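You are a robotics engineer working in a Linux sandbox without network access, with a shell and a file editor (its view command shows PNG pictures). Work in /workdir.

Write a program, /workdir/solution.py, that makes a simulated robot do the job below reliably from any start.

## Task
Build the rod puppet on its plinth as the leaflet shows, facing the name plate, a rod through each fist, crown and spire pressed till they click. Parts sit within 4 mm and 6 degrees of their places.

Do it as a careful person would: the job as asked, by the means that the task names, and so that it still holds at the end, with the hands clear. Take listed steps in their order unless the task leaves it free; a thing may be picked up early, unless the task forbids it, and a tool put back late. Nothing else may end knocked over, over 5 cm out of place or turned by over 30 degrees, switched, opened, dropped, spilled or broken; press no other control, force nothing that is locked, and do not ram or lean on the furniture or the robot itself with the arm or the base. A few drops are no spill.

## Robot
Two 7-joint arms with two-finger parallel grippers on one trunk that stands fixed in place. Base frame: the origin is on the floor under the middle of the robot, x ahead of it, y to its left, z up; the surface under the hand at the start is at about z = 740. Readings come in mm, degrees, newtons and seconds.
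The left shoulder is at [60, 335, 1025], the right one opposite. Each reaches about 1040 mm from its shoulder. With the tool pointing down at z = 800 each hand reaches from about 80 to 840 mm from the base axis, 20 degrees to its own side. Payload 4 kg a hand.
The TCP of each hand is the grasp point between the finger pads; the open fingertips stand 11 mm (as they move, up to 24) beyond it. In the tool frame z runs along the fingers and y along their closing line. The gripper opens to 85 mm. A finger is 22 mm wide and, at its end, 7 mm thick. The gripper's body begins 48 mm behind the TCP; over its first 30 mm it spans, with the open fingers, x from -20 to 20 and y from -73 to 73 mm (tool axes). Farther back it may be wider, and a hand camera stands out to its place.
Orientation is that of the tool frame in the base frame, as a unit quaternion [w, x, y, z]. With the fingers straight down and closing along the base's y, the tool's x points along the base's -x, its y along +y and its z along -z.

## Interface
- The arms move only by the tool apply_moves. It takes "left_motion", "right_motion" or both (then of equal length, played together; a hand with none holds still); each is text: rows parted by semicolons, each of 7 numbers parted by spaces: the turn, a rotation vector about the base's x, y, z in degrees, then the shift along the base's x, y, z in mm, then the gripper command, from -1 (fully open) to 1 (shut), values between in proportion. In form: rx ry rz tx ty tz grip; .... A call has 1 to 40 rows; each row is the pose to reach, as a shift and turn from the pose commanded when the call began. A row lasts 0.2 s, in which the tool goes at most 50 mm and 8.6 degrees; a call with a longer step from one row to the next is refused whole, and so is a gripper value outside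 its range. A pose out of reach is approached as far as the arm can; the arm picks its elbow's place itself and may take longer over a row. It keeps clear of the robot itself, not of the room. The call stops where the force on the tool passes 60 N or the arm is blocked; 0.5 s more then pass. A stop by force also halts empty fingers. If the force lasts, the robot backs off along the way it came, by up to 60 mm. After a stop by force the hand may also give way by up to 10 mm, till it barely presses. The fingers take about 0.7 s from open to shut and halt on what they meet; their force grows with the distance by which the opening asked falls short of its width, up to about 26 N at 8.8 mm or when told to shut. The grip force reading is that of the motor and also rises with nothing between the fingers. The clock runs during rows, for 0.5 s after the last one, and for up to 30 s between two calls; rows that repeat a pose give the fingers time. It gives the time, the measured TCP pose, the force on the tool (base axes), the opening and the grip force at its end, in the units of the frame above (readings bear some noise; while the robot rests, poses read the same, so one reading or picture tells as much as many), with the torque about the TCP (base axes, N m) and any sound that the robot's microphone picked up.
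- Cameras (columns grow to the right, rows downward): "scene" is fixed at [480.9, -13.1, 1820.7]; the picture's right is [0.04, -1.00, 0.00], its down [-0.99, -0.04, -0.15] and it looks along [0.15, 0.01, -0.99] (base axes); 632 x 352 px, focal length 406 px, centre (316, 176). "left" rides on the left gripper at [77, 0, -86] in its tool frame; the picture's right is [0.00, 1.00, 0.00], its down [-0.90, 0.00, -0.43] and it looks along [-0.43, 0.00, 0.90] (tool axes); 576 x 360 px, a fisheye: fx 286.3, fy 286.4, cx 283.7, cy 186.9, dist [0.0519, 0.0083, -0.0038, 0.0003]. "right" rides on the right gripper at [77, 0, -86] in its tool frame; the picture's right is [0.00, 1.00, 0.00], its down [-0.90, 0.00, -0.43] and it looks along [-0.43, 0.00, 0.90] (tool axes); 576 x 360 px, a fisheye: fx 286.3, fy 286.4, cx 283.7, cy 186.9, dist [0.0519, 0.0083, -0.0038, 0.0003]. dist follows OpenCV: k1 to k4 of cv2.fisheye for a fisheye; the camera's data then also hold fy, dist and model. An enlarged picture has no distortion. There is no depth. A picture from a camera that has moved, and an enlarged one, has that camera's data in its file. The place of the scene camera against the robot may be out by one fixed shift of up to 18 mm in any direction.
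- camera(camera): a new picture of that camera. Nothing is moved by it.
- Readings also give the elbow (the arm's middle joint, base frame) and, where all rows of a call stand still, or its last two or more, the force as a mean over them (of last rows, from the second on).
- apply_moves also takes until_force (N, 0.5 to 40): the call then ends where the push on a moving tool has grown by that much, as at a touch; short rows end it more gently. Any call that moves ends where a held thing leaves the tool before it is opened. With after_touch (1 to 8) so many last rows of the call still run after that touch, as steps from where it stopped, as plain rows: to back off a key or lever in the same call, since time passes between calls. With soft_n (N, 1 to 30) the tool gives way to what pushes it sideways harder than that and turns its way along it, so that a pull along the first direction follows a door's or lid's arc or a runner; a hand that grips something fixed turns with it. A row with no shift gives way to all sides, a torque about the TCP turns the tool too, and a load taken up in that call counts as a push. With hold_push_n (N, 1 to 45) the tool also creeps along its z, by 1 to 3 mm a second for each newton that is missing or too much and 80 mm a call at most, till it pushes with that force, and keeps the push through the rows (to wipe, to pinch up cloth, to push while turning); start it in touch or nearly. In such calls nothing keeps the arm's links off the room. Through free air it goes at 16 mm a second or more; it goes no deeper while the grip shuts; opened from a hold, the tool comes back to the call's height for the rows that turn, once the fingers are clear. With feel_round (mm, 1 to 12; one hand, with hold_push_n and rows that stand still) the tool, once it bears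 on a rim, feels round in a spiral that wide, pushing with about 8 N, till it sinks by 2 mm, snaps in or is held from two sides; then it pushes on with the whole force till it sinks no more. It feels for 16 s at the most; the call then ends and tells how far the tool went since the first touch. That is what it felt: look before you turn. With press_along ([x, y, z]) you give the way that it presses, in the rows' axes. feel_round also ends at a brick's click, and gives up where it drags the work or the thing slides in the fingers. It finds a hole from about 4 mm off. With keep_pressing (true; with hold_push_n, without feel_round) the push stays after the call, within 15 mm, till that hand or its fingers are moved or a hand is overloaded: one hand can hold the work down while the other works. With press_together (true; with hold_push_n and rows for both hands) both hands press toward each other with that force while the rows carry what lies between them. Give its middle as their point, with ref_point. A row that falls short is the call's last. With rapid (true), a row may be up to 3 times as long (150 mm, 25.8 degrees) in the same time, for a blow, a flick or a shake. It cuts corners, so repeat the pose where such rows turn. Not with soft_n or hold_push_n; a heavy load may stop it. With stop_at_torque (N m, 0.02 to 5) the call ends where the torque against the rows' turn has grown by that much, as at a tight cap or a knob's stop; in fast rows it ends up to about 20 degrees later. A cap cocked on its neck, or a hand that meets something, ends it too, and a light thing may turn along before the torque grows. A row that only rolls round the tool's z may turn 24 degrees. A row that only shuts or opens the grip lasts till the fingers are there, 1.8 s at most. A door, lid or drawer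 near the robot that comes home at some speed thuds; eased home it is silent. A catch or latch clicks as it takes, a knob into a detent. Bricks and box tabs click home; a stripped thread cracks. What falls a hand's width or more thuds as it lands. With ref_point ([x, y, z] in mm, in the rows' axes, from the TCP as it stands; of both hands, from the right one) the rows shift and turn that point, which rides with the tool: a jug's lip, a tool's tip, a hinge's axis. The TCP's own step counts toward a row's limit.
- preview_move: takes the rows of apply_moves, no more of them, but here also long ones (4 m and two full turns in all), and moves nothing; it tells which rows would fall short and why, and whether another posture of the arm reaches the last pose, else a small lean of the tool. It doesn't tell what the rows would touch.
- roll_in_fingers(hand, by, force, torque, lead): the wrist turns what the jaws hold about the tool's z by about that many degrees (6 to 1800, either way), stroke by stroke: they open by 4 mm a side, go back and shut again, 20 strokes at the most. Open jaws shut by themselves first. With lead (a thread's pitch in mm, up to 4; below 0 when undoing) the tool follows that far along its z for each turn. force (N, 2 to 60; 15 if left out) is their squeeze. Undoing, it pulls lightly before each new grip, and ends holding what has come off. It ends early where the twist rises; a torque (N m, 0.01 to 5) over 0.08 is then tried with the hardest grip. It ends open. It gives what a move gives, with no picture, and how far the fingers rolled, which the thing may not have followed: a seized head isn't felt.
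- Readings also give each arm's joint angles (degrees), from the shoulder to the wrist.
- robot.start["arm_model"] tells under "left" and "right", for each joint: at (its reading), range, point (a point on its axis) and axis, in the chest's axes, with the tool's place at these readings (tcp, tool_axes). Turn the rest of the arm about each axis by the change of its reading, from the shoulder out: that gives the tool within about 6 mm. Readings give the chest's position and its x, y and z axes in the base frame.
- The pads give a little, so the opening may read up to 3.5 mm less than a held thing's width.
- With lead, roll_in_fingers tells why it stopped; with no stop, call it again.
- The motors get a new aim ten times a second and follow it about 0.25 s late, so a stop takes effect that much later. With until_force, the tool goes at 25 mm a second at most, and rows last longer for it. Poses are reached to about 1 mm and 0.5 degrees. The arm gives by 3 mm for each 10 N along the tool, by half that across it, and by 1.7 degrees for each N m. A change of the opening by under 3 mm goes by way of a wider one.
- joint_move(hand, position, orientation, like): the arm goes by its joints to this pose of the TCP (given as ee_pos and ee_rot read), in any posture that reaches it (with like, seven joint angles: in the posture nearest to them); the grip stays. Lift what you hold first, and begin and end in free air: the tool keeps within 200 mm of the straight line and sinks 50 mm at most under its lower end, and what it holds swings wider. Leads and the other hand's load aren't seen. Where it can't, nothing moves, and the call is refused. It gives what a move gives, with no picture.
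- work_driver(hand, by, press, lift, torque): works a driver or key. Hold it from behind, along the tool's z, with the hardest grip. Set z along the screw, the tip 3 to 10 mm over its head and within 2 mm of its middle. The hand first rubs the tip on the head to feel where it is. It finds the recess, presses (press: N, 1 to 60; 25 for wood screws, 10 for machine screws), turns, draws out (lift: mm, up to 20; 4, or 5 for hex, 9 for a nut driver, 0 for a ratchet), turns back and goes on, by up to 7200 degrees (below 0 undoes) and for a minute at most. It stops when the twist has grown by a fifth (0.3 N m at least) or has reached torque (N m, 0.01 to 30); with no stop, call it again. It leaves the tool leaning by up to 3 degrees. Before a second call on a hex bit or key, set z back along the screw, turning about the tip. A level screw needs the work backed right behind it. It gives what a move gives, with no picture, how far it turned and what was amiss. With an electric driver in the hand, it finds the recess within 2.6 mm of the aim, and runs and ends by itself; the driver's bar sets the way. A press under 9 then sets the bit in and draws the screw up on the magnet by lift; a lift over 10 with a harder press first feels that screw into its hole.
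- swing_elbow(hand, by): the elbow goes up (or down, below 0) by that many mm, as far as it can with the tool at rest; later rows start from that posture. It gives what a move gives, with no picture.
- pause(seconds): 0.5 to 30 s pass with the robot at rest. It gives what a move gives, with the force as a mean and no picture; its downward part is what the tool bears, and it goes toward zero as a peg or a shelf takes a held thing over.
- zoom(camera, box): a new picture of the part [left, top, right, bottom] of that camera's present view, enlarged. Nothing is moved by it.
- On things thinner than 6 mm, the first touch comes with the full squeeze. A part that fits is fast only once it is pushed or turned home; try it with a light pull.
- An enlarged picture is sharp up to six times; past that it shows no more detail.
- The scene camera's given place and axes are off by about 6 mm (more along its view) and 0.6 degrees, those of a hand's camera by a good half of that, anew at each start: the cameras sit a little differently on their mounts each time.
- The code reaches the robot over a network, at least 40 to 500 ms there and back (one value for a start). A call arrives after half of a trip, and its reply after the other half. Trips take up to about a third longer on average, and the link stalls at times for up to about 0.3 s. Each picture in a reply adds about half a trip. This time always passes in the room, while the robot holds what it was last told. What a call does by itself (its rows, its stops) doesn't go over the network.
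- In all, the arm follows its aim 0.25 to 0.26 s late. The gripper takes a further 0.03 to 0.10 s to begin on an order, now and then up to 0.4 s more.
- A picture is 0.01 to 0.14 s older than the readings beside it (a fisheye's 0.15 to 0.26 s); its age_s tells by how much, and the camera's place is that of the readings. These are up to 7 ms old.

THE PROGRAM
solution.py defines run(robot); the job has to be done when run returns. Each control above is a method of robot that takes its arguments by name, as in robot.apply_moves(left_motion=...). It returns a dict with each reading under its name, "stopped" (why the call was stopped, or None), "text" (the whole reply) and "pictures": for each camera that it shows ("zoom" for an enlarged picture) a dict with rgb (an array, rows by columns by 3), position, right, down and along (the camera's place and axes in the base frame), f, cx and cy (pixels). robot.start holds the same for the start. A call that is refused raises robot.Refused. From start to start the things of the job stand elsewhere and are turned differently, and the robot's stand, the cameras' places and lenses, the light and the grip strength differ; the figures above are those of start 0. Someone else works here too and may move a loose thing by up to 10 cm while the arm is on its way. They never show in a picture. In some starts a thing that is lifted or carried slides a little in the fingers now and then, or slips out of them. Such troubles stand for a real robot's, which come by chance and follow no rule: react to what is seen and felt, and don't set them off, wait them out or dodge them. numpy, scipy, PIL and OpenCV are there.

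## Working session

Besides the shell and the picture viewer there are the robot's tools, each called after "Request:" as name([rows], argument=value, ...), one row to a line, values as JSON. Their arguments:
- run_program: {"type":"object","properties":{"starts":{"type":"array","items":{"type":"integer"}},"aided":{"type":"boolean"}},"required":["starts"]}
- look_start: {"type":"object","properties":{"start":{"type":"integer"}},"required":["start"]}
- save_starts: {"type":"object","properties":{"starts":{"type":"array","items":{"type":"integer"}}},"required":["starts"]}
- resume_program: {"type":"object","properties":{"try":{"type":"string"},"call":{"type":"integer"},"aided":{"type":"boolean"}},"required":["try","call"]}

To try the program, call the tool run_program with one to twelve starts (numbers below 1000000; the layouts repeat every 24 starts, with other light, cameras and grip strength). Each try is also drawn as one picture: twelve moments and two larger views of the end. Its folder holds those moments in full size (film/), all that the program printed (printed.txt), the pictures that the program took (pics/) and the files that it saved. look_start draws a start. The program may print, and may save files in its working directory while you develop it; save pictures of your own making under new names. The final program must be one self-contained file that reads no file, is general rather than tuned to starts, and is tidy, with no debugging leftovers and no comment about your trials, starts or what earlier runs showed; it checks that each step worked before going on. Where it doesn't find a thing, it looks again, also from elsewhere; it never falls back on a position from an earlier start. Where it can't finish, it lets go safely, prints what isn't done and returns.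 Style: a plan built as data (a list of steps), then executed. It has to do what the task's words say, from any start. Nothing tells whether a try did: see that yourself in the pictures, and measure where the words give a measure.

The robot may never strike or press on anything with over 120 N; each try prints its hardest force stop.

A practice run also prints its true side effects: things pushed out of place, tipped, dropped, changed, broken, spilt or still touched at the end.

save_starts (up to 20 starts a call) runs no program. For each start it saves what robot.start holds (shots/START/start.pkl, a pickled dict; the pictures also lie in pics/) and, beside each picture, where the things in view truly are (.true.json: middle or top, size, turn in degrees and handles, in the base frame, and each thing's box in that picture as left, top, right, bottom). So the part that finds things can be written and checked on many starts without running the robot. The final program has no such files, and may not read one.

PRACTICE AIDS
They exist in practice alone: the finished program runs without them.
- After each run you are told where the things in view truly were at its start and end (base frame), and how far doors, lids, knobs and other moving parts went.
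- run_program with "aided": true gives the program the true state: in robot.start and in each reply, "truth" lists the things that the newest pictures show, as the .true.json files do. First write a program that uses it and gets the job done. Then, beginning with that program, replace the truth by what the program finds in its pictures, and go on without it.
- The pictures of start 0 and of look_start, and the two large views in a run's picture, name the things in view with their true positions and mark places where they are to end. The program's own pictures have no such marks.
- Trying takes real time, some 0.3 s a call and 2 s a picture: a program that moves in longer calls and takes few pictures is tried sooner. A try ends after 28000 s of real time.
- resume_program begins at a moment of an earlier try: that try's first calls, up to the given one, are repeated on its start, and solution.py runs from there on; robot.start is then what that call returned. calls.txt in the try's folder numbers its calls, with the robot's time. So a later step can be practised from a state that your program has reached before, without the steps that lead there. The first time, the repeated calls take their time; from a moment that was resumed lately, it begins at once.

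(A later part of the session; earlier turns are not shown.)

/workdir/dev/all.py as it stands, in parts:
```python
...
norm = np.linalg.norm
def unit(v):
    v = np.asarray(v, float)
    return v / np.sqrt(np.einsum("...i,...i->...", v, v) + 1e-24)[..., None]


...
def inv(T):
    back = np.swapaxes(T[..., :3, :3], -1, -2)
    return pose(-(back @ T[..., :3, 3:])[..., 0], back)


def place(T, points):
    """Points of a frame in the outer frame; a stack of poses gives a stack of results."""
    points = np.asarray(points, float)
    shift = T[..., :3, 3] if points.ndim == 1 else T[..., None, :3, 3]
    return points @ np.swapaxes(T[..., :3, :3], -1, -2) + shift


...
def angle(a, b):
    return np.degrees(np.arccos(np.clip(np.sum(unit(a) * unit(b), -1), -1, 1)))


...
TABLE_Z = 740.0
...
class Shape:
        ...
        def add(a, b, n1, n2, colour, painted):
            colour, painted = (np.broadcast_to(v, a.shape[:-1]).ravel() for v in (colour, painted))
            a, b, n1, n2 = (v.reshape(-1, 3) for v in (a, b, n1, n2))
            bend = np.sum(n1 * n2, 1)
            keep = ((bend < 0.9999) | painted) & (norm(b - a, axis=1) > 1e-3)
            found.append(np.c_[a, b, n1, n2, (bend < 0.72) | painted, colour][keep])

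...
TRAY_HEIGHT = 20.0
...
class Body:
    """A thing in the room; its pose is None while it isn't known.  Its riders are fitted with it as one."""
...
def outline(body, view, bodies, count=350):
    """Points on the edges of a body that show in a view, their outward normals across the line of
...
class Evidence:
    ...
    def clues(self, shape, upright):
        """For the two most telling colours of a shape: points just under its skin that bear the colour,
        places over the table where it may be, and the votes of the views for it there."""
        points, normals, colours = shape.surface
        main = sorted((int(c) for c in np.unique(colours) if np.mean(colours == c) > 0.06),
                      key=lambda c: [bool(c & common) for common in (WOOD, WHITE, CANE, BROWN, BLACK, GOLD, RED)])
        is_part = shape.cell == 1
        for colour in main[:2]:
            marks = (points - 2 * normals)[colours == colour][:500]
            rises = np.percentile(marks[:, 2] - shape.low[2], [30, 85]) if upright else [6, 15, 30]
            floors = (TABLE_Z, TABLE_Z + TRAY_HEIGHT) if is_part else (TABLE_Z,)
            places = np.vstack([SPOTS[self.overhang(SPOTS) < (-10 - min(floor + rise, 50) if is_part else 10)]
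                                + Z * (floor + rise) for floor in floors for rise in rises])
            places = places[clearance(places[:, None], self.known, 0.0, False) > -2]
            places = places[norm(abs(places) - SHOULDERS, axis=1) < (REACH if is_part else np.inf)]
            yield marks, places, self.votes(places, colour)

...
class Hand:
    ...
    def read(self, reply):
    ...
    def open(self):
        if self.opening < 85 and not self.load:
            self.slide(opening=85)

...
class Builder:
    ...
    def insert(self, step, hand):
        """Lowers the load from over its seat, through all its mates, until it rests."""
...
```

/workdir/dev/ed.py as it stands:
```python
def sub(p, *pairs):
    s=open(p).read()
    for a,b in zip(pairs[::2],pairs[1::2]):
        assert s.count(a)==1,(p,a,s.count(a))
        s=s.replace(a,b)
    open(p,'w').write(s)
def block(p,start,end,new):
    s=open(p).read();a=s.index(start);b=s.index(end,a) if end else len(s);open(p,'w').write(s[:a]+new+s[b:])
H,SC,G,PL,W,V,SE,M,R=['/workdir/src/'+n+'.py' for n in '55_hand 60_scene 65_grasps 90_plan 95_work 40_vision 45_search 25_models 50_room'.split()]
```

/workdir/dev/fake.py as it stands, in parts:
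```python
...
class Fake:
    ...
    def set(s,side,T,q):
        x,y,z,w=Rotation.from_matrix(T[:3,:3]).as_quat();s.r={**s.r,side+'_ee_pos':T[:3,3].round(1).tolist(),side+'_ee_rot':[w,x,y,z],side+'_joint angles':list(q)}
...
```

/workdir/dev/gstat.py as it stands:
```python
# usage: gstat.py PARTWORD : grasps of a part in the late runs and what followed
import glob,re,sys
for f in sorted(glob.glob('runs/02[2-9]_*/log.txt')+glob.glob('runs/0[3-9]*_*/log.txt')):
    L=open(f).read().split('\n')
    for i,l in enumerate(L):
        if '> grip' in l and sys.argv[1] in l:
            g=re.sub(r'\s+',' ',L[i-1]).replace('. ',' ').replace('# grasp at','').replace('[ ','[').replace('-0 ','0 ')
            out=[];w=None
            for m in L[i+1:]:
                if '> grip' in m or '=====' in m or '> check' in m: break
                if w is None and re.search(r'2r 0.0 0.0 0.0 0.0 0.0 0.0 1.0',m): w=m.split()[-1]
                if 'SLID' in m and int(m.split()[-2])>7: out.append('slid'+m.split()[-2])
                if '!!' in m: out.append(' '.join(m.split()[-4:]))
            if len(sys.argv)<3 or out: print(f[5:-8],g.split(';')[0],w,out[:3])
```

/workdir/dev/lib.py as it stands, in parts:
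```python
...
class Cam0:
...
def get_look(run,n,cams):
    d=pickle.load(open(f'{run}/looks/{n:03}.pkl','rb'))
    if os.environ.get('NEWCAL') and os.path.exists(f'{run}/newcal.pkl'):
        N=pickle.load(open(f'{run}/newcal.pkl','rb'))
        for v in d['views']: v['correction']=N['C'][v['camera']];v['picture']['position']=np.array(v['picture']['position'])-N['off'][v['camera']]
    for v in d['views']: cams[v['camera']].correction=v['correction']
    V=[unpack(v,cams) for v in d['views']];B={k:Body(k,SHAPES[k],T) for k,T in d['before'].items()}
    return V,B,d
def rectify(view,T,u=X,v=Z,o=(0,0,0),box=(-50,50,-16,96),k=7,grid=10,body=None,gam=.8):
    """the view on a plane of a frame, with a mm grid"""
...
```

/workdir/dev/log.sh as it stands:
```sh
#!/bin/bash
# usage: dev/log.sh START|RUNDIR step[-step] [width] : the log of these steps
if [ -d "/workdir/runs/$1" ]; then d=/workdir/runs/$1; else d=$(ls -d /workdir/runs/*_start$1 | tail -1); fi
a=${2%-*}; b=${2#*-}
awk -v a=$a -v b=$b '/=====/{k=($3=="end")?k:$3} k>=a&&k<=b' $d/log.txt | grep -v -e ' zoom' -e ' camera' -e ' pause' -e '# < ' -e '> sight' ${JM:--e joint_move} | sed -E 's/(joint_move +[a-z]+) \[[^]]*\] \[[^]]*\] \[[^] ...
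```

```bash
cd /workdir; python3 - <<'E'
import sys;sys.path.insert(0,'dev')
from ed import *
sub(SE,"floors = (TABLE_Z, TABLE_Z + TRAY_HEIGHT) if is_part else (TABLE_Z,)","heights = [floor + rise for floor in (0, TRAY_HEIGHT)[:1 + is_part] for rise in rises]",
"min(floor + rise, 50)","min(height, 50)","+ Z * (floor + rise) for floor in floors for rise in rises])","+ Z * (TABLE_Z + height) for height in heights])")
E
diff -r /tmp/src_b src | grep -v "^---" | cut -c1-170 | sed -n 20,200p; (python3 dev/replay.py 029_start171 030_start202 > /tmp/r1.txt 2>&1 & python3 dev/replay.py 030_start204 030_start206 > /tmp/r2.txt 2>&1; wait); cat /tmp/r1.txt /tmp/r2.txt | cut -c1-300
```

```text
> _skull = stack(CIRCLE, [(0, 9.7), (0.5, 10), (11, 10), (14, 10.2, 12.2, -1.8), (17, 11.1, 14.4, -3),
>                         (21, 13.2, 18.4, -1.5), (27, 16, 20.3, 0.8), (34, 17.8, 20.2, 2), (41, 18.2, 19.9, 1),
>                         (48, 17.8, 18.9, 0.5), (53, 16.3, 17.5, 0.3), (56, 14.8, 16, 0.1)], _hair)
84c86,87
<                  *(limb([3.9 * k, -58, 7.2], [4.4 * k, 3.7 * abs(k) - 66.5, 9], 2, 1.5, WHITE) for k in (-1.2, -0.4, 0.4, 1.2)),
>                  *(limb([3.9 * k, -58, 7.2], [4.4 * k, 3.7 * abs(k) - 66.5, 9], 2, 1.5, WHITE)
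>                    for k in (-1.2, -0.4, 0.4, 1.2)),
diff -r /tmp/src_b/40_vision.py src/40_vision.py
70c70
<         logs = (table_tone + np.linspace(lit, shaded, 30)) @ [[2 / 3, -1 / 3, -1 / 3], [1 / 3, 1 / 3, -2 / 3], [1, 1, 1]]
>         logs = (table_tone + np.linspace(lit, shaded, 30)) @ [[2, -1, -1], [1, 1, -2], [3, 3, 3]] / 3
72c72,73
<         misses.append(np.sqrt(abs(np.sum(tones ** 2, 1) + np.min(np.sum(looks ** 2, 1)[:, None] - 2 * looks @ tones.T, 0))))
>         squares = np.sum(tones ** 2, 1) + np.min(np.sum(looks ** 2, 1)[:, None] - 2 * looks @ tones.T, 0)
>         misses.append(np.sqrt(abs(squares)))
119,120c120,121
<         for x, y, z, radius in self.screens:
<             ray = np.array([x, y, z]) - self.eye
>         for centre, radius in zip(self.screens[:, :3], self.screens[:, 3]):
>             ray = centre - self.eye
122c123
<                 rim = self.project(np.array([x, y, z]) + 1.1 * radius * CIRCLE[::4] @ axes_from(ray, [0.6, 0.48, 0.64]).T[:2])
>                 rim = self.project(centre + 1.1 * radius * CIRCLE[::4] @ axes_from(ray, [0.6, 0.48, 0.64]).T[:2])
329c330,331
<             groups.setdefault(next((first for first in groups if norm(first.eye - view.eye) < 2), view), []).append(view)
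>             first = next((other for other in groups if norm(other.eye - view.eye) < 2), view)
>             groups.setdefault(first, []).append(view)
385c387,388
<     return {body: Fit(on_edges / max(length, 1e-9), length, own[body] @ H @ own[body].T, motion(body) @ errors, body.centre)
>     return {body: Fit(on_edges / max(length, 1e-9), length, own[body] @ H @ own[body].T,
>                       motion(body) @ errors, body.centre)
407c410,411
<         change = np.linalg.solve(H, prior / sigmas ** 2 + sum(t * J.T @ W @ miss for t, (J, miss, W) in zip(trust, rows)))
>         g = prior / sigmas ** 2 + sum(t * J.T @ W @ miss for t, (J, miss, W) in zip(trust, rows))
>         change = np.linalg.solve(H, g)
diff -r /tmp/src_b/45_search.py src/45_search.py
122,123c122,124
<             places = np.vstack([SPOTS[self.overhang(SPOTS) < (-10 - min(floor + rise, 50) if is_part else 10)]
<                                 + Z * (TABLE_Z + floor + rise) for floor in (0, TRAY_HEIGHT)[:1 + is_part] for rise in rises])
>             heights = [floor + rise for floor in (0, TRAY_HEIGHT)[:1 + is_part] for rise in rises]
>             places = np.vstack([SPOTS[self.overhang(SPOTS) < (-10 - min(height, 50) if is_part else 10)]
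>                                 + Z * (TABLE_Z + height) for height in heights])
175c176,177
<                 poses = self.climb(shape, self.guesses(shape, upright, marks, places, votes), UPRIGHT if upright else ANY_WAY)
>                 guesses = self.guesses(shape, upright, marks, places, votes)
>                 poses = self.climb(shape, guesses, UPRIGHT if upright else ANY_WAY)
diff -r /tmp/src_b/55_hand.py src/55_hand.py
97,98c97,99
<         cost += np.clip(120 - bounds_clearance(elbow), 0, None) / 40
<         cost[(bounds_clearance(elbow) < 70) | (elbow[..., 1] * self.chain.outward < 60) | (elbow[..., 2] < 960)] = np.inf
>         room = bounds_clearance(elbow)
>         cost += np.clip(120 - room, 0, None) / 40
>         cost[(room < 70) | (elbow[..., 1] * self.chain.outward < 60) | (elbow[..., 2] < 960)] = np.inf
119c120,121
<                 elif (clearance(spheres[:, :LINKS], self.obstacles).min() > 15 and apart(spheres[:, 6:], TRUNK).min() > 5
>                 elif (clearance(spheres[:, :LINKS], self.obstacles).min() > 15
>                       and apart(spheres[:, 6:], TRUNK).min() > 5
143c145,146
<         poses = self.viewpoints(WORK_AREA + 330 * outward * Y, heading(np.array([-12, 10, -35]) * outward, -52), [440, 520])
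>         directions = heading(np.array([-12, 10, -35]) * outward, -52)
>         poses = self.viewpoints(WORK_AREA + 330 * outward * Y, directions, [440, 520])
186c189,190
<         ends, rooms = (self.tool, self.chain.forward(goal)[0]), (self.clearance(self.q, self.tool), self.clearance(goal))
>         ends = self.tool, self.chain.forward(goal)[0]
>         rooms = self.clearance(self.q, self.tool), self.clearance(goal)
274c278,279
<         return self.slide(pose(wanted[:3, 3] - self.lag, wanted[:3, :3] @ self.tool[:3, :3].T @ self.aim[:3, :3]), **options)
>         turn = wanted[:3, :3] @ self.tool[:3, :3].T
>         return self.slide(pose(wanted[:3, 3] - self.lag, turn @ self.aim[:3, :3]), **options)
diff -r /tmp/src_b/60_scene.py src/60_scene.py
4c4,5
< UNSEEN = Shape([block(750, -50, 330, 560, TABLE_Z, 990, WOOD), block(1000, -100, 150, 330, TABLE_Z, 1130, WOOD)], cell=15)
> UNSEEN = Shape([block(750, -50, 330, 560, TABLE_Z, 990, WOOD), block(1000, -100, 150, 330, TABLE_Z, 1130, WOOD)],
>                cell=15)
216c217,218
<         self._find(loose, views, seen_before + homes + [(shape, self.plinth.pose @ seat) for shape, seat in seats_in_use])
>         homes += [(shape, self.plinth.pose @ seat) for shape, seat in seats_in_use]
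>         self._find(loose, views, seen_before + homes)
diff -r /tmp/src_b/65_grasps.py src/65_grasps.py
4a5
> BACKING = (0, 8, 20, 40, BACK_OFF)
63c64,65
<             free[rows] = np.minimum(free[rows], clearance(moved(ways[rows, k], gripper(opening)), bodies, 10.0, bounded))
>             spheres = moved(ways[rows, k], gripper(opening))
>             free[rows] = np.minimum(free[rows], clearance(spheres, bodies, 10.0, bounded))
139,141c141,143
< def way_costs(hand, ways, carrying, backing, widths, bodies):
<     """What it costs a hand to follow each way.  The fingers are shut on the part while it makes the
<     moves 'carrying' from the way's middle pose, and a little open while it makes those in 'backing'."""
> def way_costs(hand, ways, heights, widths, bodies):
>     """What it costs a hand to follow each way.  The fingers are shut on the part at these heights over
>     the way's middle pose, and a little open as they back off from it."""
143c145
<     free = finger_room(raised(ways[rows, 1], carrying), widths[rows], bodies)
>     free = finger_room(raised(ways[rows, 1], heights), widths[rows], bodies)
145c147
<     free = np.minimum(free, finger_room(backed(ways[rows, 1], backing), widths[rows] + FINGER_PLAY, bodies))
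>     free = np.minimum(free, finger_room(backed(ways[rows, 1], BACKING), widths[rows] + FINGER_PLAY, bodies))
159c161
<     costs = way_costs(hand, ways, [0, 8, 20, 40] if lift else [-2], [0, 8, 20, 40, BACK_OFF],
>     costs = way_costs(hand, ways, [0, 8, 20, 40] if lift else [-2],
168c170
<     costs = way_costs(hand, ways, np.linspace(-1, rise, int(rise / 15) + 2), [0, 8, 20, 40, BACK_OFF],
>     costs = way_costs(hand, ways, np.linspace(-1, rise, int(rise / 15) + 2),
diff -r /tmp/src_b/95_work.py src/95_work.py
10,11c10,12
< MEETING_SPOTS = [(540, 0, 1060), (520, 110, 1000), (520, -110, 1000), (560, 0, 1150)]
< TRAY_MOVES = np.array(list(itertools.product((0, -25, -50, -75, -100, -125, 25), (0, -30, 30, -60, 60), (0, -14, 14, -28, 28))))
> MEETING_SPOTS = np.array([(540, 0, 1060), (520, 110, 1000), (520, -110, 1000), (560, 0, 1150)])
> TRAY_MOVES = np.array(list(itertools.product((0, -25, -50, -75, -100, -125, 25), (0, -30, 30, -60, 60),
>                                              (0, -14, 14, -28, 28))))
150a152
>         known_sight, weight = (focus - now[:3, 3], 7) if rival is None else (focus - rival, 3.5)
157c159
<             if rival is None and angle(focus - eye, focus - now[:3, 3]) < 32:
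>             if rival is None and angle(focus - eye, known_sight) < 32:
159c161
<             cost = 7 * likeness(focus - eye, focus - now[:3, 3]) if rival is None else 3.5 * likeness(focus - eye, focus - rival)
>             cost = weight * likeness(focus - eye, known_sight)
189c191,192
<             if hand.slide(shifted(way[3], -hand.lag), step=2, until_force=5)["stopped"] or gap(hand.tool, way[3])[0] < 1.2:
>             stopped = hand.slide(shifted(way[3], -hand.lag), step=2, until_force=5)["stopped"]
>             if stopped or gap(hand.tool, way[3])[0] < 1.2:
247c250
<             onward = {hand: own[rows] + np.minimum(self.placings(step, hand, tools, widths)[1].min(1), 2 * HANDOVER_COST)
>             onward = {hand: own[rows] + self.placings(step, hand, tools, widths)[1].min(1, initial=2 * HANDOVER_COST)
251c254,255
<                 move, cost = shifted(turned(np.eye(4), Z * turn, tray.centre), [x, y, 0]), math.hypot(x, y) / 25 + abs(turn) / 14
>                 move = shifted(turned(np.eye(4), Z * turn, tray.centre), [x, y, 0])
>                 cost = math.hypot(x, y) / 25 + abs(turn) / 14
254,255c258,260
<                     cost += self.varied(min(np.min(pick_ways(hand, after[part], LIFT, tools, widths, list(after.values()))[1]
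<                                                    .min(1) + onward[hand]) for hand in self.hands))
>                     costs = [pick_ways(hand, after[part], LIFT, tools, widths, after.values())[1].min(1) + onward[hand]
>                              for hand in self.hands]
>                     cost += self.varied(np.min(costs))
274,276c279,282
<         there, back = (np.stack([backed(T, [BACK_OFF])[:, 0], T, U], 1) for T, U in itertools.permutations([tray.pose @ tools, target @ tools]))
<         costs = {hand: self.varied(own) + way_costs(hand, there, [0], [0, 8, 20, 40, BACK_OFF], widths, self.others(tray))
<                  + way_costs(hand, back, [0], [0, 8, 20, 40, BACK_OFF], widths, self.others(*cargo)) for hand in self.hands}
>         there, back = (np.stack([backed(T, [BACK_OFF])[:, 0], T, U], 1)
>                        for T, U in itertools.permutations([tray.pose @ tools, target @ tools]))
>         costs = {hand: self.varied(own) + way_costs(hand, there, [0], widths, self.others(tray))
>                  + way_costs(hand, back, [0], widths, self.others(*cargo)) for hand in self.hands}
329c335,336
<         pointings = heading(-giver.chain.outward * np.array([[20], [45], [70], [95]]), [10, -15, -40, -65]).reshape(-1, 1, 3)
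>         inwards = -giver.chain.outward * np.array([20, 45, 70, 95])
>         pointings = heading(inwards[:, None], [10, -15, -40, -65]).reshape(-1, 1, 3)
331c338
<         gives = backed(pose(np.reshape(MEETING_SPOTS, (-1, 1, 3)), turns.reshape(-1, 3, 3)).reshape(-1, 4, 4), [0, BACK_OFF])
>         gives = backed(pose(MEETING_SPOTS[:, None], turns.reshape(-1, 3, 3)).reshape(-1, 4, 4), [0, BACK_OFF])
335c342,343
<         totals = np.array([taker.efforts(ways)[0].min(1) for ways in takes]) + costs + self.varied(np.zeros((len(takes), 1)))
>         totals = np.array([taker.efforts(ways)[0].min(1) for ways in takes])
>         totals += costs + self.varied(np.zeros((len(takes), 1)))
369c377
<         costs = way_costs(hand, ways, [0, 20], [0, 20, BACK_OFF], np.full(len(ways), hand.width), self.others(part))
>         costs = way_costs(hand, ways, [0, 20], np.full(len(ways), hand.width), self.others(part))
421,422c429,430
<         views = [*earlier, *self.scene.pictures(extent(part, *mate.group, self.plinth),
<                                                 np.vstack([box_round(p, 32, 70) for p in (gate, place(part.pose, step.tip))]))]
>         joint = np.vstack([box_round(point, 32, 70) for point in (gate, place(part.pose, step.tip))])
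>         views = [*earlier, *self.scene.pictures(extent(part, *mate.group, self.plinth), joint)]
541,542c549,552
<         sights += [(self.bodies[name], place(self.seat(step), step.tip + rise * Z)) for name, rise in step.through.items()]
<         self.watch(hand.other, sights, spheres[:, :len(hand.spheres(loaded=False))], (ways[best, 0] @ hand.camera.mount)[:3, 3])
>         for name, rise in step.through.items():
>             sights.append((self.bodies[name], place(self.seat(step), step.tip + rise * Z)))
>         own_eye = (ways[best, 0] @ hand.camera.mount)[:3, 3]
>         self.watch(hand.other, sights, spheres[:, :len(hand.spheres(loaded=False))], own_eye)
runs/029_start171 59s missing [] errors {}
  true , wing/s 0.52(0.77,0.02), wing/s 0.52(0.77,0.03), wing/s 0.53(0.77,0.03), wing/s 0.53(0.78,0.03), wing/s 0.52(0.77,0.01), wing/s 0.53(0.77,0.03), wing/s 0.53(0.78,0.02), wing/s 0.52(0.78,0.01), wing/l 0.32(0.45,0.08), wing/l 0.31(0.44,0.04), wing/l 0.31(0.45,0.03), right upper arm/l 0.57(0.65
  false
runs/030_start202 41s missing [] errors {}
  true , wing/s 0.51(0.75,0.03), wing/s 0.52(0.75,0.04), wing/s 0.51(0.74,0.04), wing/s 0.52(0.76,0.06), wing/s 0.52(0.76,0.05), wing/s 0.51(0.75,0.05), wing/s 0.52(0.76,0.05), wing/s 0.52(0.76,0.05), wing/l 0.33(0.41,0.18), wing/l 0.32(0.43,0.10), wing/l 0.33(0.43,0.13)
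  false
runs/030_start204 41s missing [] errors {}
  true 
  false
runs/030_start206 50s missing [] errors {}
  true , right upper arm/l 0.57(0.71,0.28), right upper arm/l 0.57(0.70,0.31), right upper arm/l 0.57(0.70,0.30), right upper arm/l 0.57(0.70,0.32), right upper arm/l 0.57(0.70,0.30), right upper arm/l 0.57(0.71,0.30), crown/s 0.58(0.69,0.36), crown/s 0.58(0.69,0.36), crown/s 0.58(0.69,0.36), crown/
  false, crown/s 0.47(0.67,0.06) (279), crown/s 0.47(0.68,0.05) (279), crown/s 0.47(0.68,0.05) (279), crown/l 0.37(0.41,0.27) (281), crown/l 0.43(0.52,0.24) (281), crown/l 0.42(0.52,0.22) (281), crown/l 0.40(0.54,0.12) (280), crown/l 0.40(0.54,0.12) (280)
```

```bash
cd /workdir; dev/log.sh 030_start197 13 180 | head -60; dev/log.sh 030_start206 6 180 | grep -B14 -A6 "made out"
```

```text
===== 13 crown call 922 sim 1735 real 2249 cpu 440 mem 462
> pickings crown
> watch left
923 1749s mv L 2r 0 0 0 0 0 0 -1 -> [680.8,-58.3,1053] [-0.4,-0.3,-0.4] 84.8 
look 77: crown m=0.84 L=414 d=[-0.8 -0.6 -0 ] r=[0.6 -0.4 -1 ] E=[-0.5 -0.7 -0.4] tilt 0/0
grasp at [-1 2 25] z=[0.31 -0.63 -0.71] y=[0.9 0.44 -0 ] w=41.9; world z=[-0.57 0.42 -0.71]
> grip right crown
935 1771s mv R 6r 0.6 -0.4 -1 -15.8 8.7 -17.7 -0.2 -> [488.1,-197.2,793.2] [-0.2,0.2,-0.9] 52.1 
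936 1773s mv R 8r 0 0 0 -18.1 13.6 -22.6 -0.2 5 -> [469.4,-183.5,770.3] [-0.9,-0.1,0.5] 52.1 
937 1774s mv R 5r 0 0 0 -4.1 4.1 -5.1 -0.2 5 -> [466.3,-180,766.3] [-0.2,-0.6,0.7] 52.1 
938 1775s mv R 2r 0 0 0 -0.3 0.3 -0.5 -0.2 5 -> [466,-178.6,766.4] [0,0.6,0] 52.1 
939 1776s mv R 2r 0 0 0 -0.2 -0.4 -0.5 -0.2 5 -> [465.5,-179.6,765.2] [-0.6,-0.4,0.4] 52.1 
940 1778s mv R 2r 0 0 0 0 0 0 1 -> [465.5,-179.6,765.2] [-0.6,-0.5,0.9] 41.6 
941 1781s mv R 12r 0 0 0 0 0 65 1 -> [466,-177.4,830.7] [-0.3,-0.4,0.4] 41.6 
> fit_part crown right
> watch left
> enter crown right head
look 78: crown m=0.66 L=668 d=[0.8 -0.5 0.6] r=[1.3 0.8 -0.1] E=[1.1 -1 0.9] tilt 1/1
look 78: head m=0.75 L=1343 d=[-1.6 1.2 1.4] r=[0.3 0.7 2.3] E=[0.3 1.1 0.5] yaw+1 tilt 1/0
look 78: plinth m=0.88 L=295 d=[-1.2 -0.5 0.6] r=[-0 -0 -0.2] E=[-1.6 -0.7 -0.3] yaw-1 tilt 0/0
doubt 0.26
958 1812s mv R 10r -1.1 -0.9 0 -1.9 1.9 -25.5 1 4 -> [710.7,-52,1052] [-0.3,0.6,-0.1] 41 
look 79: crown m=0.70 L=678 d=[-0 0 -0.2] r=[0.1 0.1 0.4] E=[1.9 -1.1 0.3] tilt 0/1
look 79: head m=0.74 L=1329 d=[-0.1 1.7 0.6] r=[0.2 0.4 0.7] E=[0.5 1.1 0.3] yaw+2 tilt 0/0
look 79: plinth m=0.91 L=346 d=[0.5 1.3 0.4] r=[0 -0.1 0.1] E=[-1.1 0.6 0.1] yaw0 tilt 0/0
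doubt 0.20
964 1816s mv R 5r -0.3 0.1 0 0.3 -0.1 -6.6 1 4 -> [711.7,-52.6,1045.1] [-0.2,0.2,0] 41 
965 1817s mv R 4r 0.1 -0.2 0 -0.3 0.2 -2.7 1 4 -> [711.4,-52.7,1044.2] [0.3,0.2,0.1] 41 
967 1822s mv R 14r 0 -0.2 -0.2 -0.1 0.3 -6.7 1 4 -> [710.8,-51.3,1040.7] [-0.7,0,0.6] 41 TOUCH 14
969 1824s mv R 4r 0.1 0 -0.2 -0.1 0.2 5.1 1 -> [711.5,-51.2,1045.2] [-0.1,-0.5,0.4] 41 
look 80: crown m=0.67 L=664 d=[0.9 -0.6 -0.1] r=[-0.3 -0.8 0.9] E=[2.5 -2 -0 ] tilt 1/1
look 80: head m=0.72 L=1253 d=[-0.8 0.4 0.1] r=[0.3 0.6 0.1] E=[0.1 -0 0.3] yaw+2 tilt 1/0
doubt 0.26
> watch left
look 81: crown m=0.66 L=1356 d=[0.1 -0.1 -0 ] r=[-0 -0.2 -0 ] E=[2.7 -2 0 ] tilt 1/1
look 81: head m=0.78 L=2692 d=[-0.8 0.3 -0.1] r=[0.2 0.6 -0.6] E=[-0.1 0 0.4] yaw+2 tilt 1/0
doubt 0.20
984 1849s mv R 2r 0.3 1 0 -1.6 0.1 0.6 1 4 -> [709.4,-50.8,1045.5] [-0.7,0.1,-0.1] 41 
985 1850s mv R 4r -0.3 0.2 0 0.2 -0.4 -2.7 1 4 -> [709.9,-51.6,1043.3] [0.8,0.1,0.7] 41 
987 1855s mv R 13r 0.1 -0.1 -0.2 -0.1 0 -6.1 1 4 -> [709.9,-51.9,1040.7] [-0.4,-0.5,1.4] 41 TOUCH 13
989 1857s mv R 4r 0 0.1 0.4 0 0 5.9 1 -> [709.6,-53.1,1046.5] [-1,0.1,-0.7] 41 
look 82: crown m=0.65 L=724 d=[-0.2 0.4 0.1] r=[0 0.1 -0.1] E=[2.6 -1.5 0.3] tilt 0/0
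look 82: head m=0.83 L=1459 d=[-1.3 0.6 -0.3] r=[0.1 0.4 -1.1] E=[-0.3 1 0.4] yaw+0 tilt 0/0
doubt 0.38
995 1864s mv R 2r 0 0.2 0 0 0.4 -0.3 1 4 -> [708.7,-52.5,1046.3] [-1.2,0,-0.4] 41 
996 1866s mv R 5r 0 0.2 0 1.9 0.3 -3.1 1 4 -> [710.8,-51.6,1043.9] [-0.2,0.1,0] 41 
998 1870s mv R 13r 0.1 -0.6 0 0.1 -0.2 -6.4 1 4 -> [712.3,-50.8,1040.9] [0.7,0,1.5] 41 TOUCH 12
1000 1872s mv R 4r 0 0.1 0.2 0.1 -0.1 4.8 1 -> [712.1,-50.7,1044.8] [0,-0.7,0.3] 41 
look 83: crown m=0.65 L=723 d=[0.1 0 -0.1] r=[0.4 0.1 -0.9] E=[2.1 -1.1 0.3] tilt 0/0
look 83: head m=0.84 L=1451 d=[-2.6 1.1 -0.4] r=[0 0.4 0.2] E=[0 1.3 0.1] yaw+1 tilt 0/0
doubt 0.36
1006 1879s mv R 4r -0.4 0 0 -2.8 -0.4 7.4 1 4 -> [708.1,-51.8,1052] [-0.2,-0.2,-0.1] 41 
look 84: crown m=0.63 L=739 d=[-0.2 -0 0.2] r=[-0.4 0.1 0.3] E=[2 -0.6 0.9] tilt 1/0
look 84: head m=0.84 L=1541 d=[-2.6 0.9 0.2] r=[0.1 0.4 -0.1] E=[0.1 1.1 0.4] yaw+1 tilt 0/0
doubt 0.37
1012 1883s mv R 5r 0.4 -0.4 0 0.6 -0.1 -6.5 1 4 -> [708.9,-52.5,1045.8] [0.1,-1.1,-0.3] 41 
1013 1884s mv R 5r 0 -0.1 0 -1.3 0.3 -3 1 4 -> [708,-51.8,1042.8] [-0.4,0.4,0.1] 41 
1015 1888s mv R 12r 0 -0.1 0 -0.2 0 -6 1 4 -> [708.1,-51.7,1040.8] [0.6,-0.5,0.8] 41 TOUCH 9
1017 1890s mv R 4r -0.1 0.6 0.1 -0.1 0 5.8 1 -> [709,-50.5,1046.4] [-0.3,0.7,-1.1] 41 
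look 85: crown m=0.65 L=725 d=[0.2 -0.2 -0 ] r=[0.2 -0.3 0.3] E=[1.9 -1.3 0.5] tilt 0/0
549 1062s mv L 8r 0 0 0 -5 -30.8 7.2 0.4 5 -> [531.2,109.8,931.3] [-0.8,0.5,0] 24.9 
550 1064s mv L 5r 0 0 0 -1.2 -7.4 1.6 0.4 5 -> [530.4,102.6,932.9] [1.1,0.1,-0.1] 24.9 
551 1065s mv L 2r 0 0 0 0 0 0 1 -> [530.6,102.5,932.7] [0.4,0.5,-0.1] 14.9 
552 1066s mv R 3r 0 0 0 0 0 0 0.1 -> [519.6,110.1,999.7] [-0.7,0.7,0.1] 36.7 
553 1068s mv R 7r 0 0 0 1.7 -19.1 16.1 0.1 8 -> [521.3,91.9,1015.7] [0.4,0.9,0.3] 36.7 
554 1070s mv R 4r 0 0 0 2.7 -30.5 25.7 0.1 -> [523.6,60.1,1041.8] [0.5,-0.4,-0.9] 36.7 
> fit_part left upper arm left
> watch right
555 1072s mv R 2r 0 0 0 0 0 0 -1 -> [523.6,60.5,1041.6] [0.5,-0.1,0.2] 85.2 
> enter left upper arm left torso
look 36: left upper arm m=0.76 L=566 d=[-0.4 -0.2 -0.8] r=[0.8 0.4 0.7] E=[-0.5 -0.1 0.9] yaw-1 tilt 1/1
look 36: torso m=0.51 L=290 d=[-1 0.9 -0.3] r=[0.1 0.5 3.8] E=[-2.4 1 -1.3] yaw+4 tilt 1/0
look 36: plinth m=0.95 L=950 d=[1.1 -0.2 -0.1] r=[-0.1 0.1 -0 ] E=[-1.2 0.3 -1.2] yaw+0 tilt 0/0
look 36: wing m=0.77 L=803 d=[0 2.4 -0.8] r=[-0.6 1.3 2.1] E=[-1.3 2.6 -1.9] yaw+1 tilt 1/0
!! sight Lost the torso can't be made out
575 1108s mv L 2r 0 0 0 0 0 0 1 10 -> [676.1,-181,945.3] [-0.2,0.5,0] 14.9 
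> recover
look 37: torso m=0.79 L=2259 d=[1.6 -1.1 0.3] r=[0.7 -0.3 -3.1] E=[-1 -0.1 0.2] yaw+1 tilt 1/0
look 38: wing m=0.82 L=1075 d=[-0.2 -0.3 0.4] r=[0.1 -1.1 1.4] E=[-0.4 -0.4 0.2] yaw0 tilt 0/0
surveyed; missing: ['spire']
> fit_part left upper arm left
```

```bash
cd /workdir; cat dev/t42.py; python3 dev/v.py 030_start197 81 after 2,3,6,7 400 2>&1 | tail -3; python3 dev/gstat.py crown | tail -5; grep -h "look.*: crown m=" runs/030*/log.txt runs/029*/log.txt | awk '{print}' | sed 's/  */ /g' | cut -c1-200 | awk '{print $5,$6}' | sort | uniq -c | awk '{print $2}' | sort | uniq -c | tr '\n' ' '
```

```text
from t38 import *
def over(run,n,name,picks,size=600,cols=2,refit=True):
    b,V,d=look_scene(run,n);x=b.bodies[name];ims=[]
    for k in picks:
        v=V[k];x.pose=d['after'][name]
        f=fit({x:spread([1.5]*3,[1,1,1]) if refit else spread(.01,.01)},[v],b.scene.known)[x];print(k,f'{f.match:.2f} {f.length:.0f}',truth(d,x),norm(v.eye-x.centre).round())
        p=Probe(x,v,b.scene.known,1.5);o,t=p.peaks(.6);q=p.pixels;m=(q.min(0)+q.max(0))/2;h=max(q.max(0)-q.min(0))/2*1.15+6
        im=cv2.resize(cv2.getRectSubPix((255*(v.rgb/255.)**.75).astype('u1'),(int(2*h),int(2*h)),tuple(m.tolist())),(size,size),interpolation=cv2.INTER_CUBIC)
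        for a,oo,tt in zip((q-m+int(2*h)/2)*size/int(2*h),o,t): cv2.circle(im,tuple(a.astype(int).tolist()),2,(0,255,255) if tt*(abs(oo)<.3+1.5*p.blur)>.5 else (255,0,0),-1)
        ims.append(im)
    ims+=[ims[0]*0]*(-len(ims)%cols)
    cv2.imwrite('dev/t.png',np.vstack([np.hstack(ims[i:i+cols]) for i in range(0,len(ims),cols)])[...,::-1])
if __name__=='__main__':
    a=sys.argv;over(a[1],int(a[2]),a[3],[int(i) for i in a[4].split(',')],size=int(a[5]),cols=3)
030_start201   [0 3 25.] z=[0.11 -0.7 -0.71] y=[0.99 0.16 0 ] w=41.9 41.6 []
030_start203   [3 -1 34.] z=[-0.25 0.05 -0.97] y=[-0.19 -0.98 0 ] w=38.7 39.4 []
030_start204   [0 3 34.] z=[0.02 -0.26 -0.97] y=[1 0.1 0 ] w=38.7 39.6 []
030_start206   [0 3 34.] z=[-0.04 -0.26 -0.97] y=[0.99 -0.14 0 ] w=38.7 39.4 []
030_start212   [2 3 25.] z=[-0.41 -0.77 -0.5 ] y=[-0.88 0.47 0 ] w=40.7 41.4 []
      1 m=0.59       4 m=0.60       2 m=0.62       8 m=0.63       7 m=0.64       6 m=0.65       5 m=0.66       4 m=0.67       2 m=0.68       1 m=0.69       2 m=0.70       3 m=0.71       1 m=0.72       2 m=0.73       5 m=0.74       6 m=0.75       5 m=0.76       3 m=0.77       4 m=0.78       3 m=0.79       2 m=0.80       5 m=0.81       6 m=0.82       7 m=0.83       9 m=0.84       6 m=0.85       1 m=0.89 
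```

View /workdir/dev/t.png

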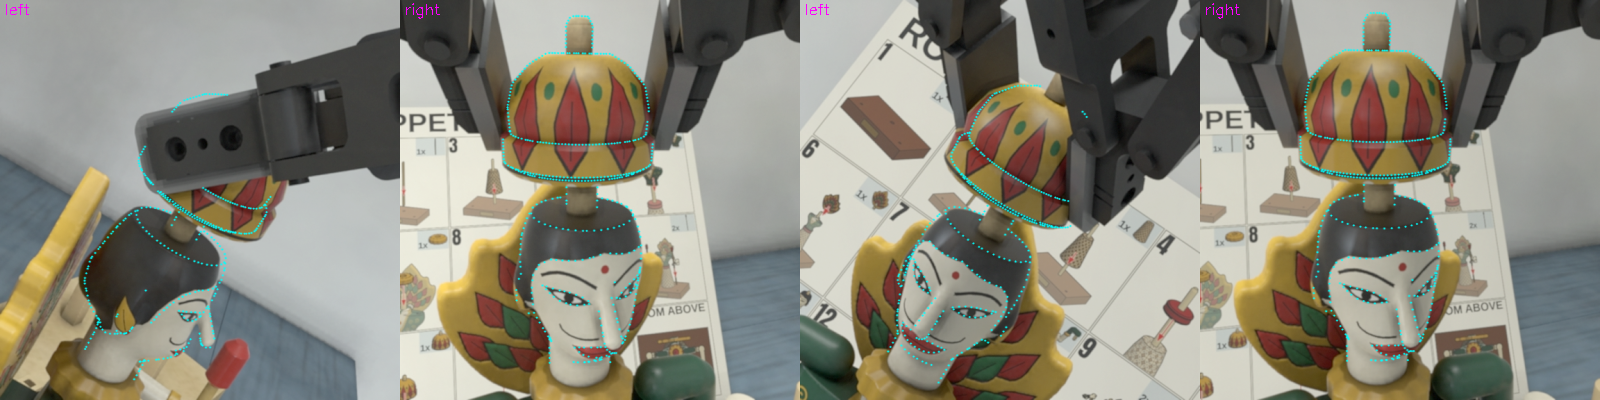

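```bash
cd /workdir; cat > dev/t51.py <<'E'
# views of a part, level and sharp, rectified on the plane through its axis
from t38 import *
name=sys.argv[1];out=[]
for run in sorted(glob.glob('runs/029*')+glob.glob('runs/030*')):
    L=open(run+'/log.txt').read()
    for n in map(int,re.findall(rf'look (\d+): {name} m=',L)):
        cams={k:Cam0(k) for k in('left','right')}
        for c in cams.values(): c.colour_table=np.full((64,64,64),1023,np.uint16)
        V,B,d=get_look(run,n,cams);x=Body(name,SHAPES[name],d['after'][name])
        for k,v in enumerate(V):
            e=v.eye-x.centre
            if len(outline(x,v,[x])[0])>230: out.append((run[5:],n,k,90-angle(e,Z),v.lens['f']/norm(e),norm(e),v,x))
out=[o for o in out if o[4]>4]
out.sort(key=lambda o:abs(o[3]));seen=set();ims=[]
for r,n,k,el,res,dist,v,x in out:
    if (r,round(el/4)) in seen: continue
    seen.add((r,round(el/4)));print(r,n,k,round(el),round(res,1),round(dist))
    e=place(inv(x.pose),v.eye);u=unit(np.cross(Z,e));ims.append(rectify(v,x.pose,u,Z,box=(-27,27,-10,44),k=10,body=x))
    if len(ims)==6: break
cv2.imwrite('dev/t.png',np.vstack([np.hstack(ims[:3]),np.hstack(ims[3:])])[...,::-1])
E
python3 dev/t51.py crown
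```

```text
030_start197 81 3 4 5.1 123
030_start201 80 3 6 4.0 117
029_start174 69 2 7 4.1 122
029_start191 68 3 7 4.2 117
029_start170 75 2 7 4.9 114
029_start171 82 7 8 4.4 242
```

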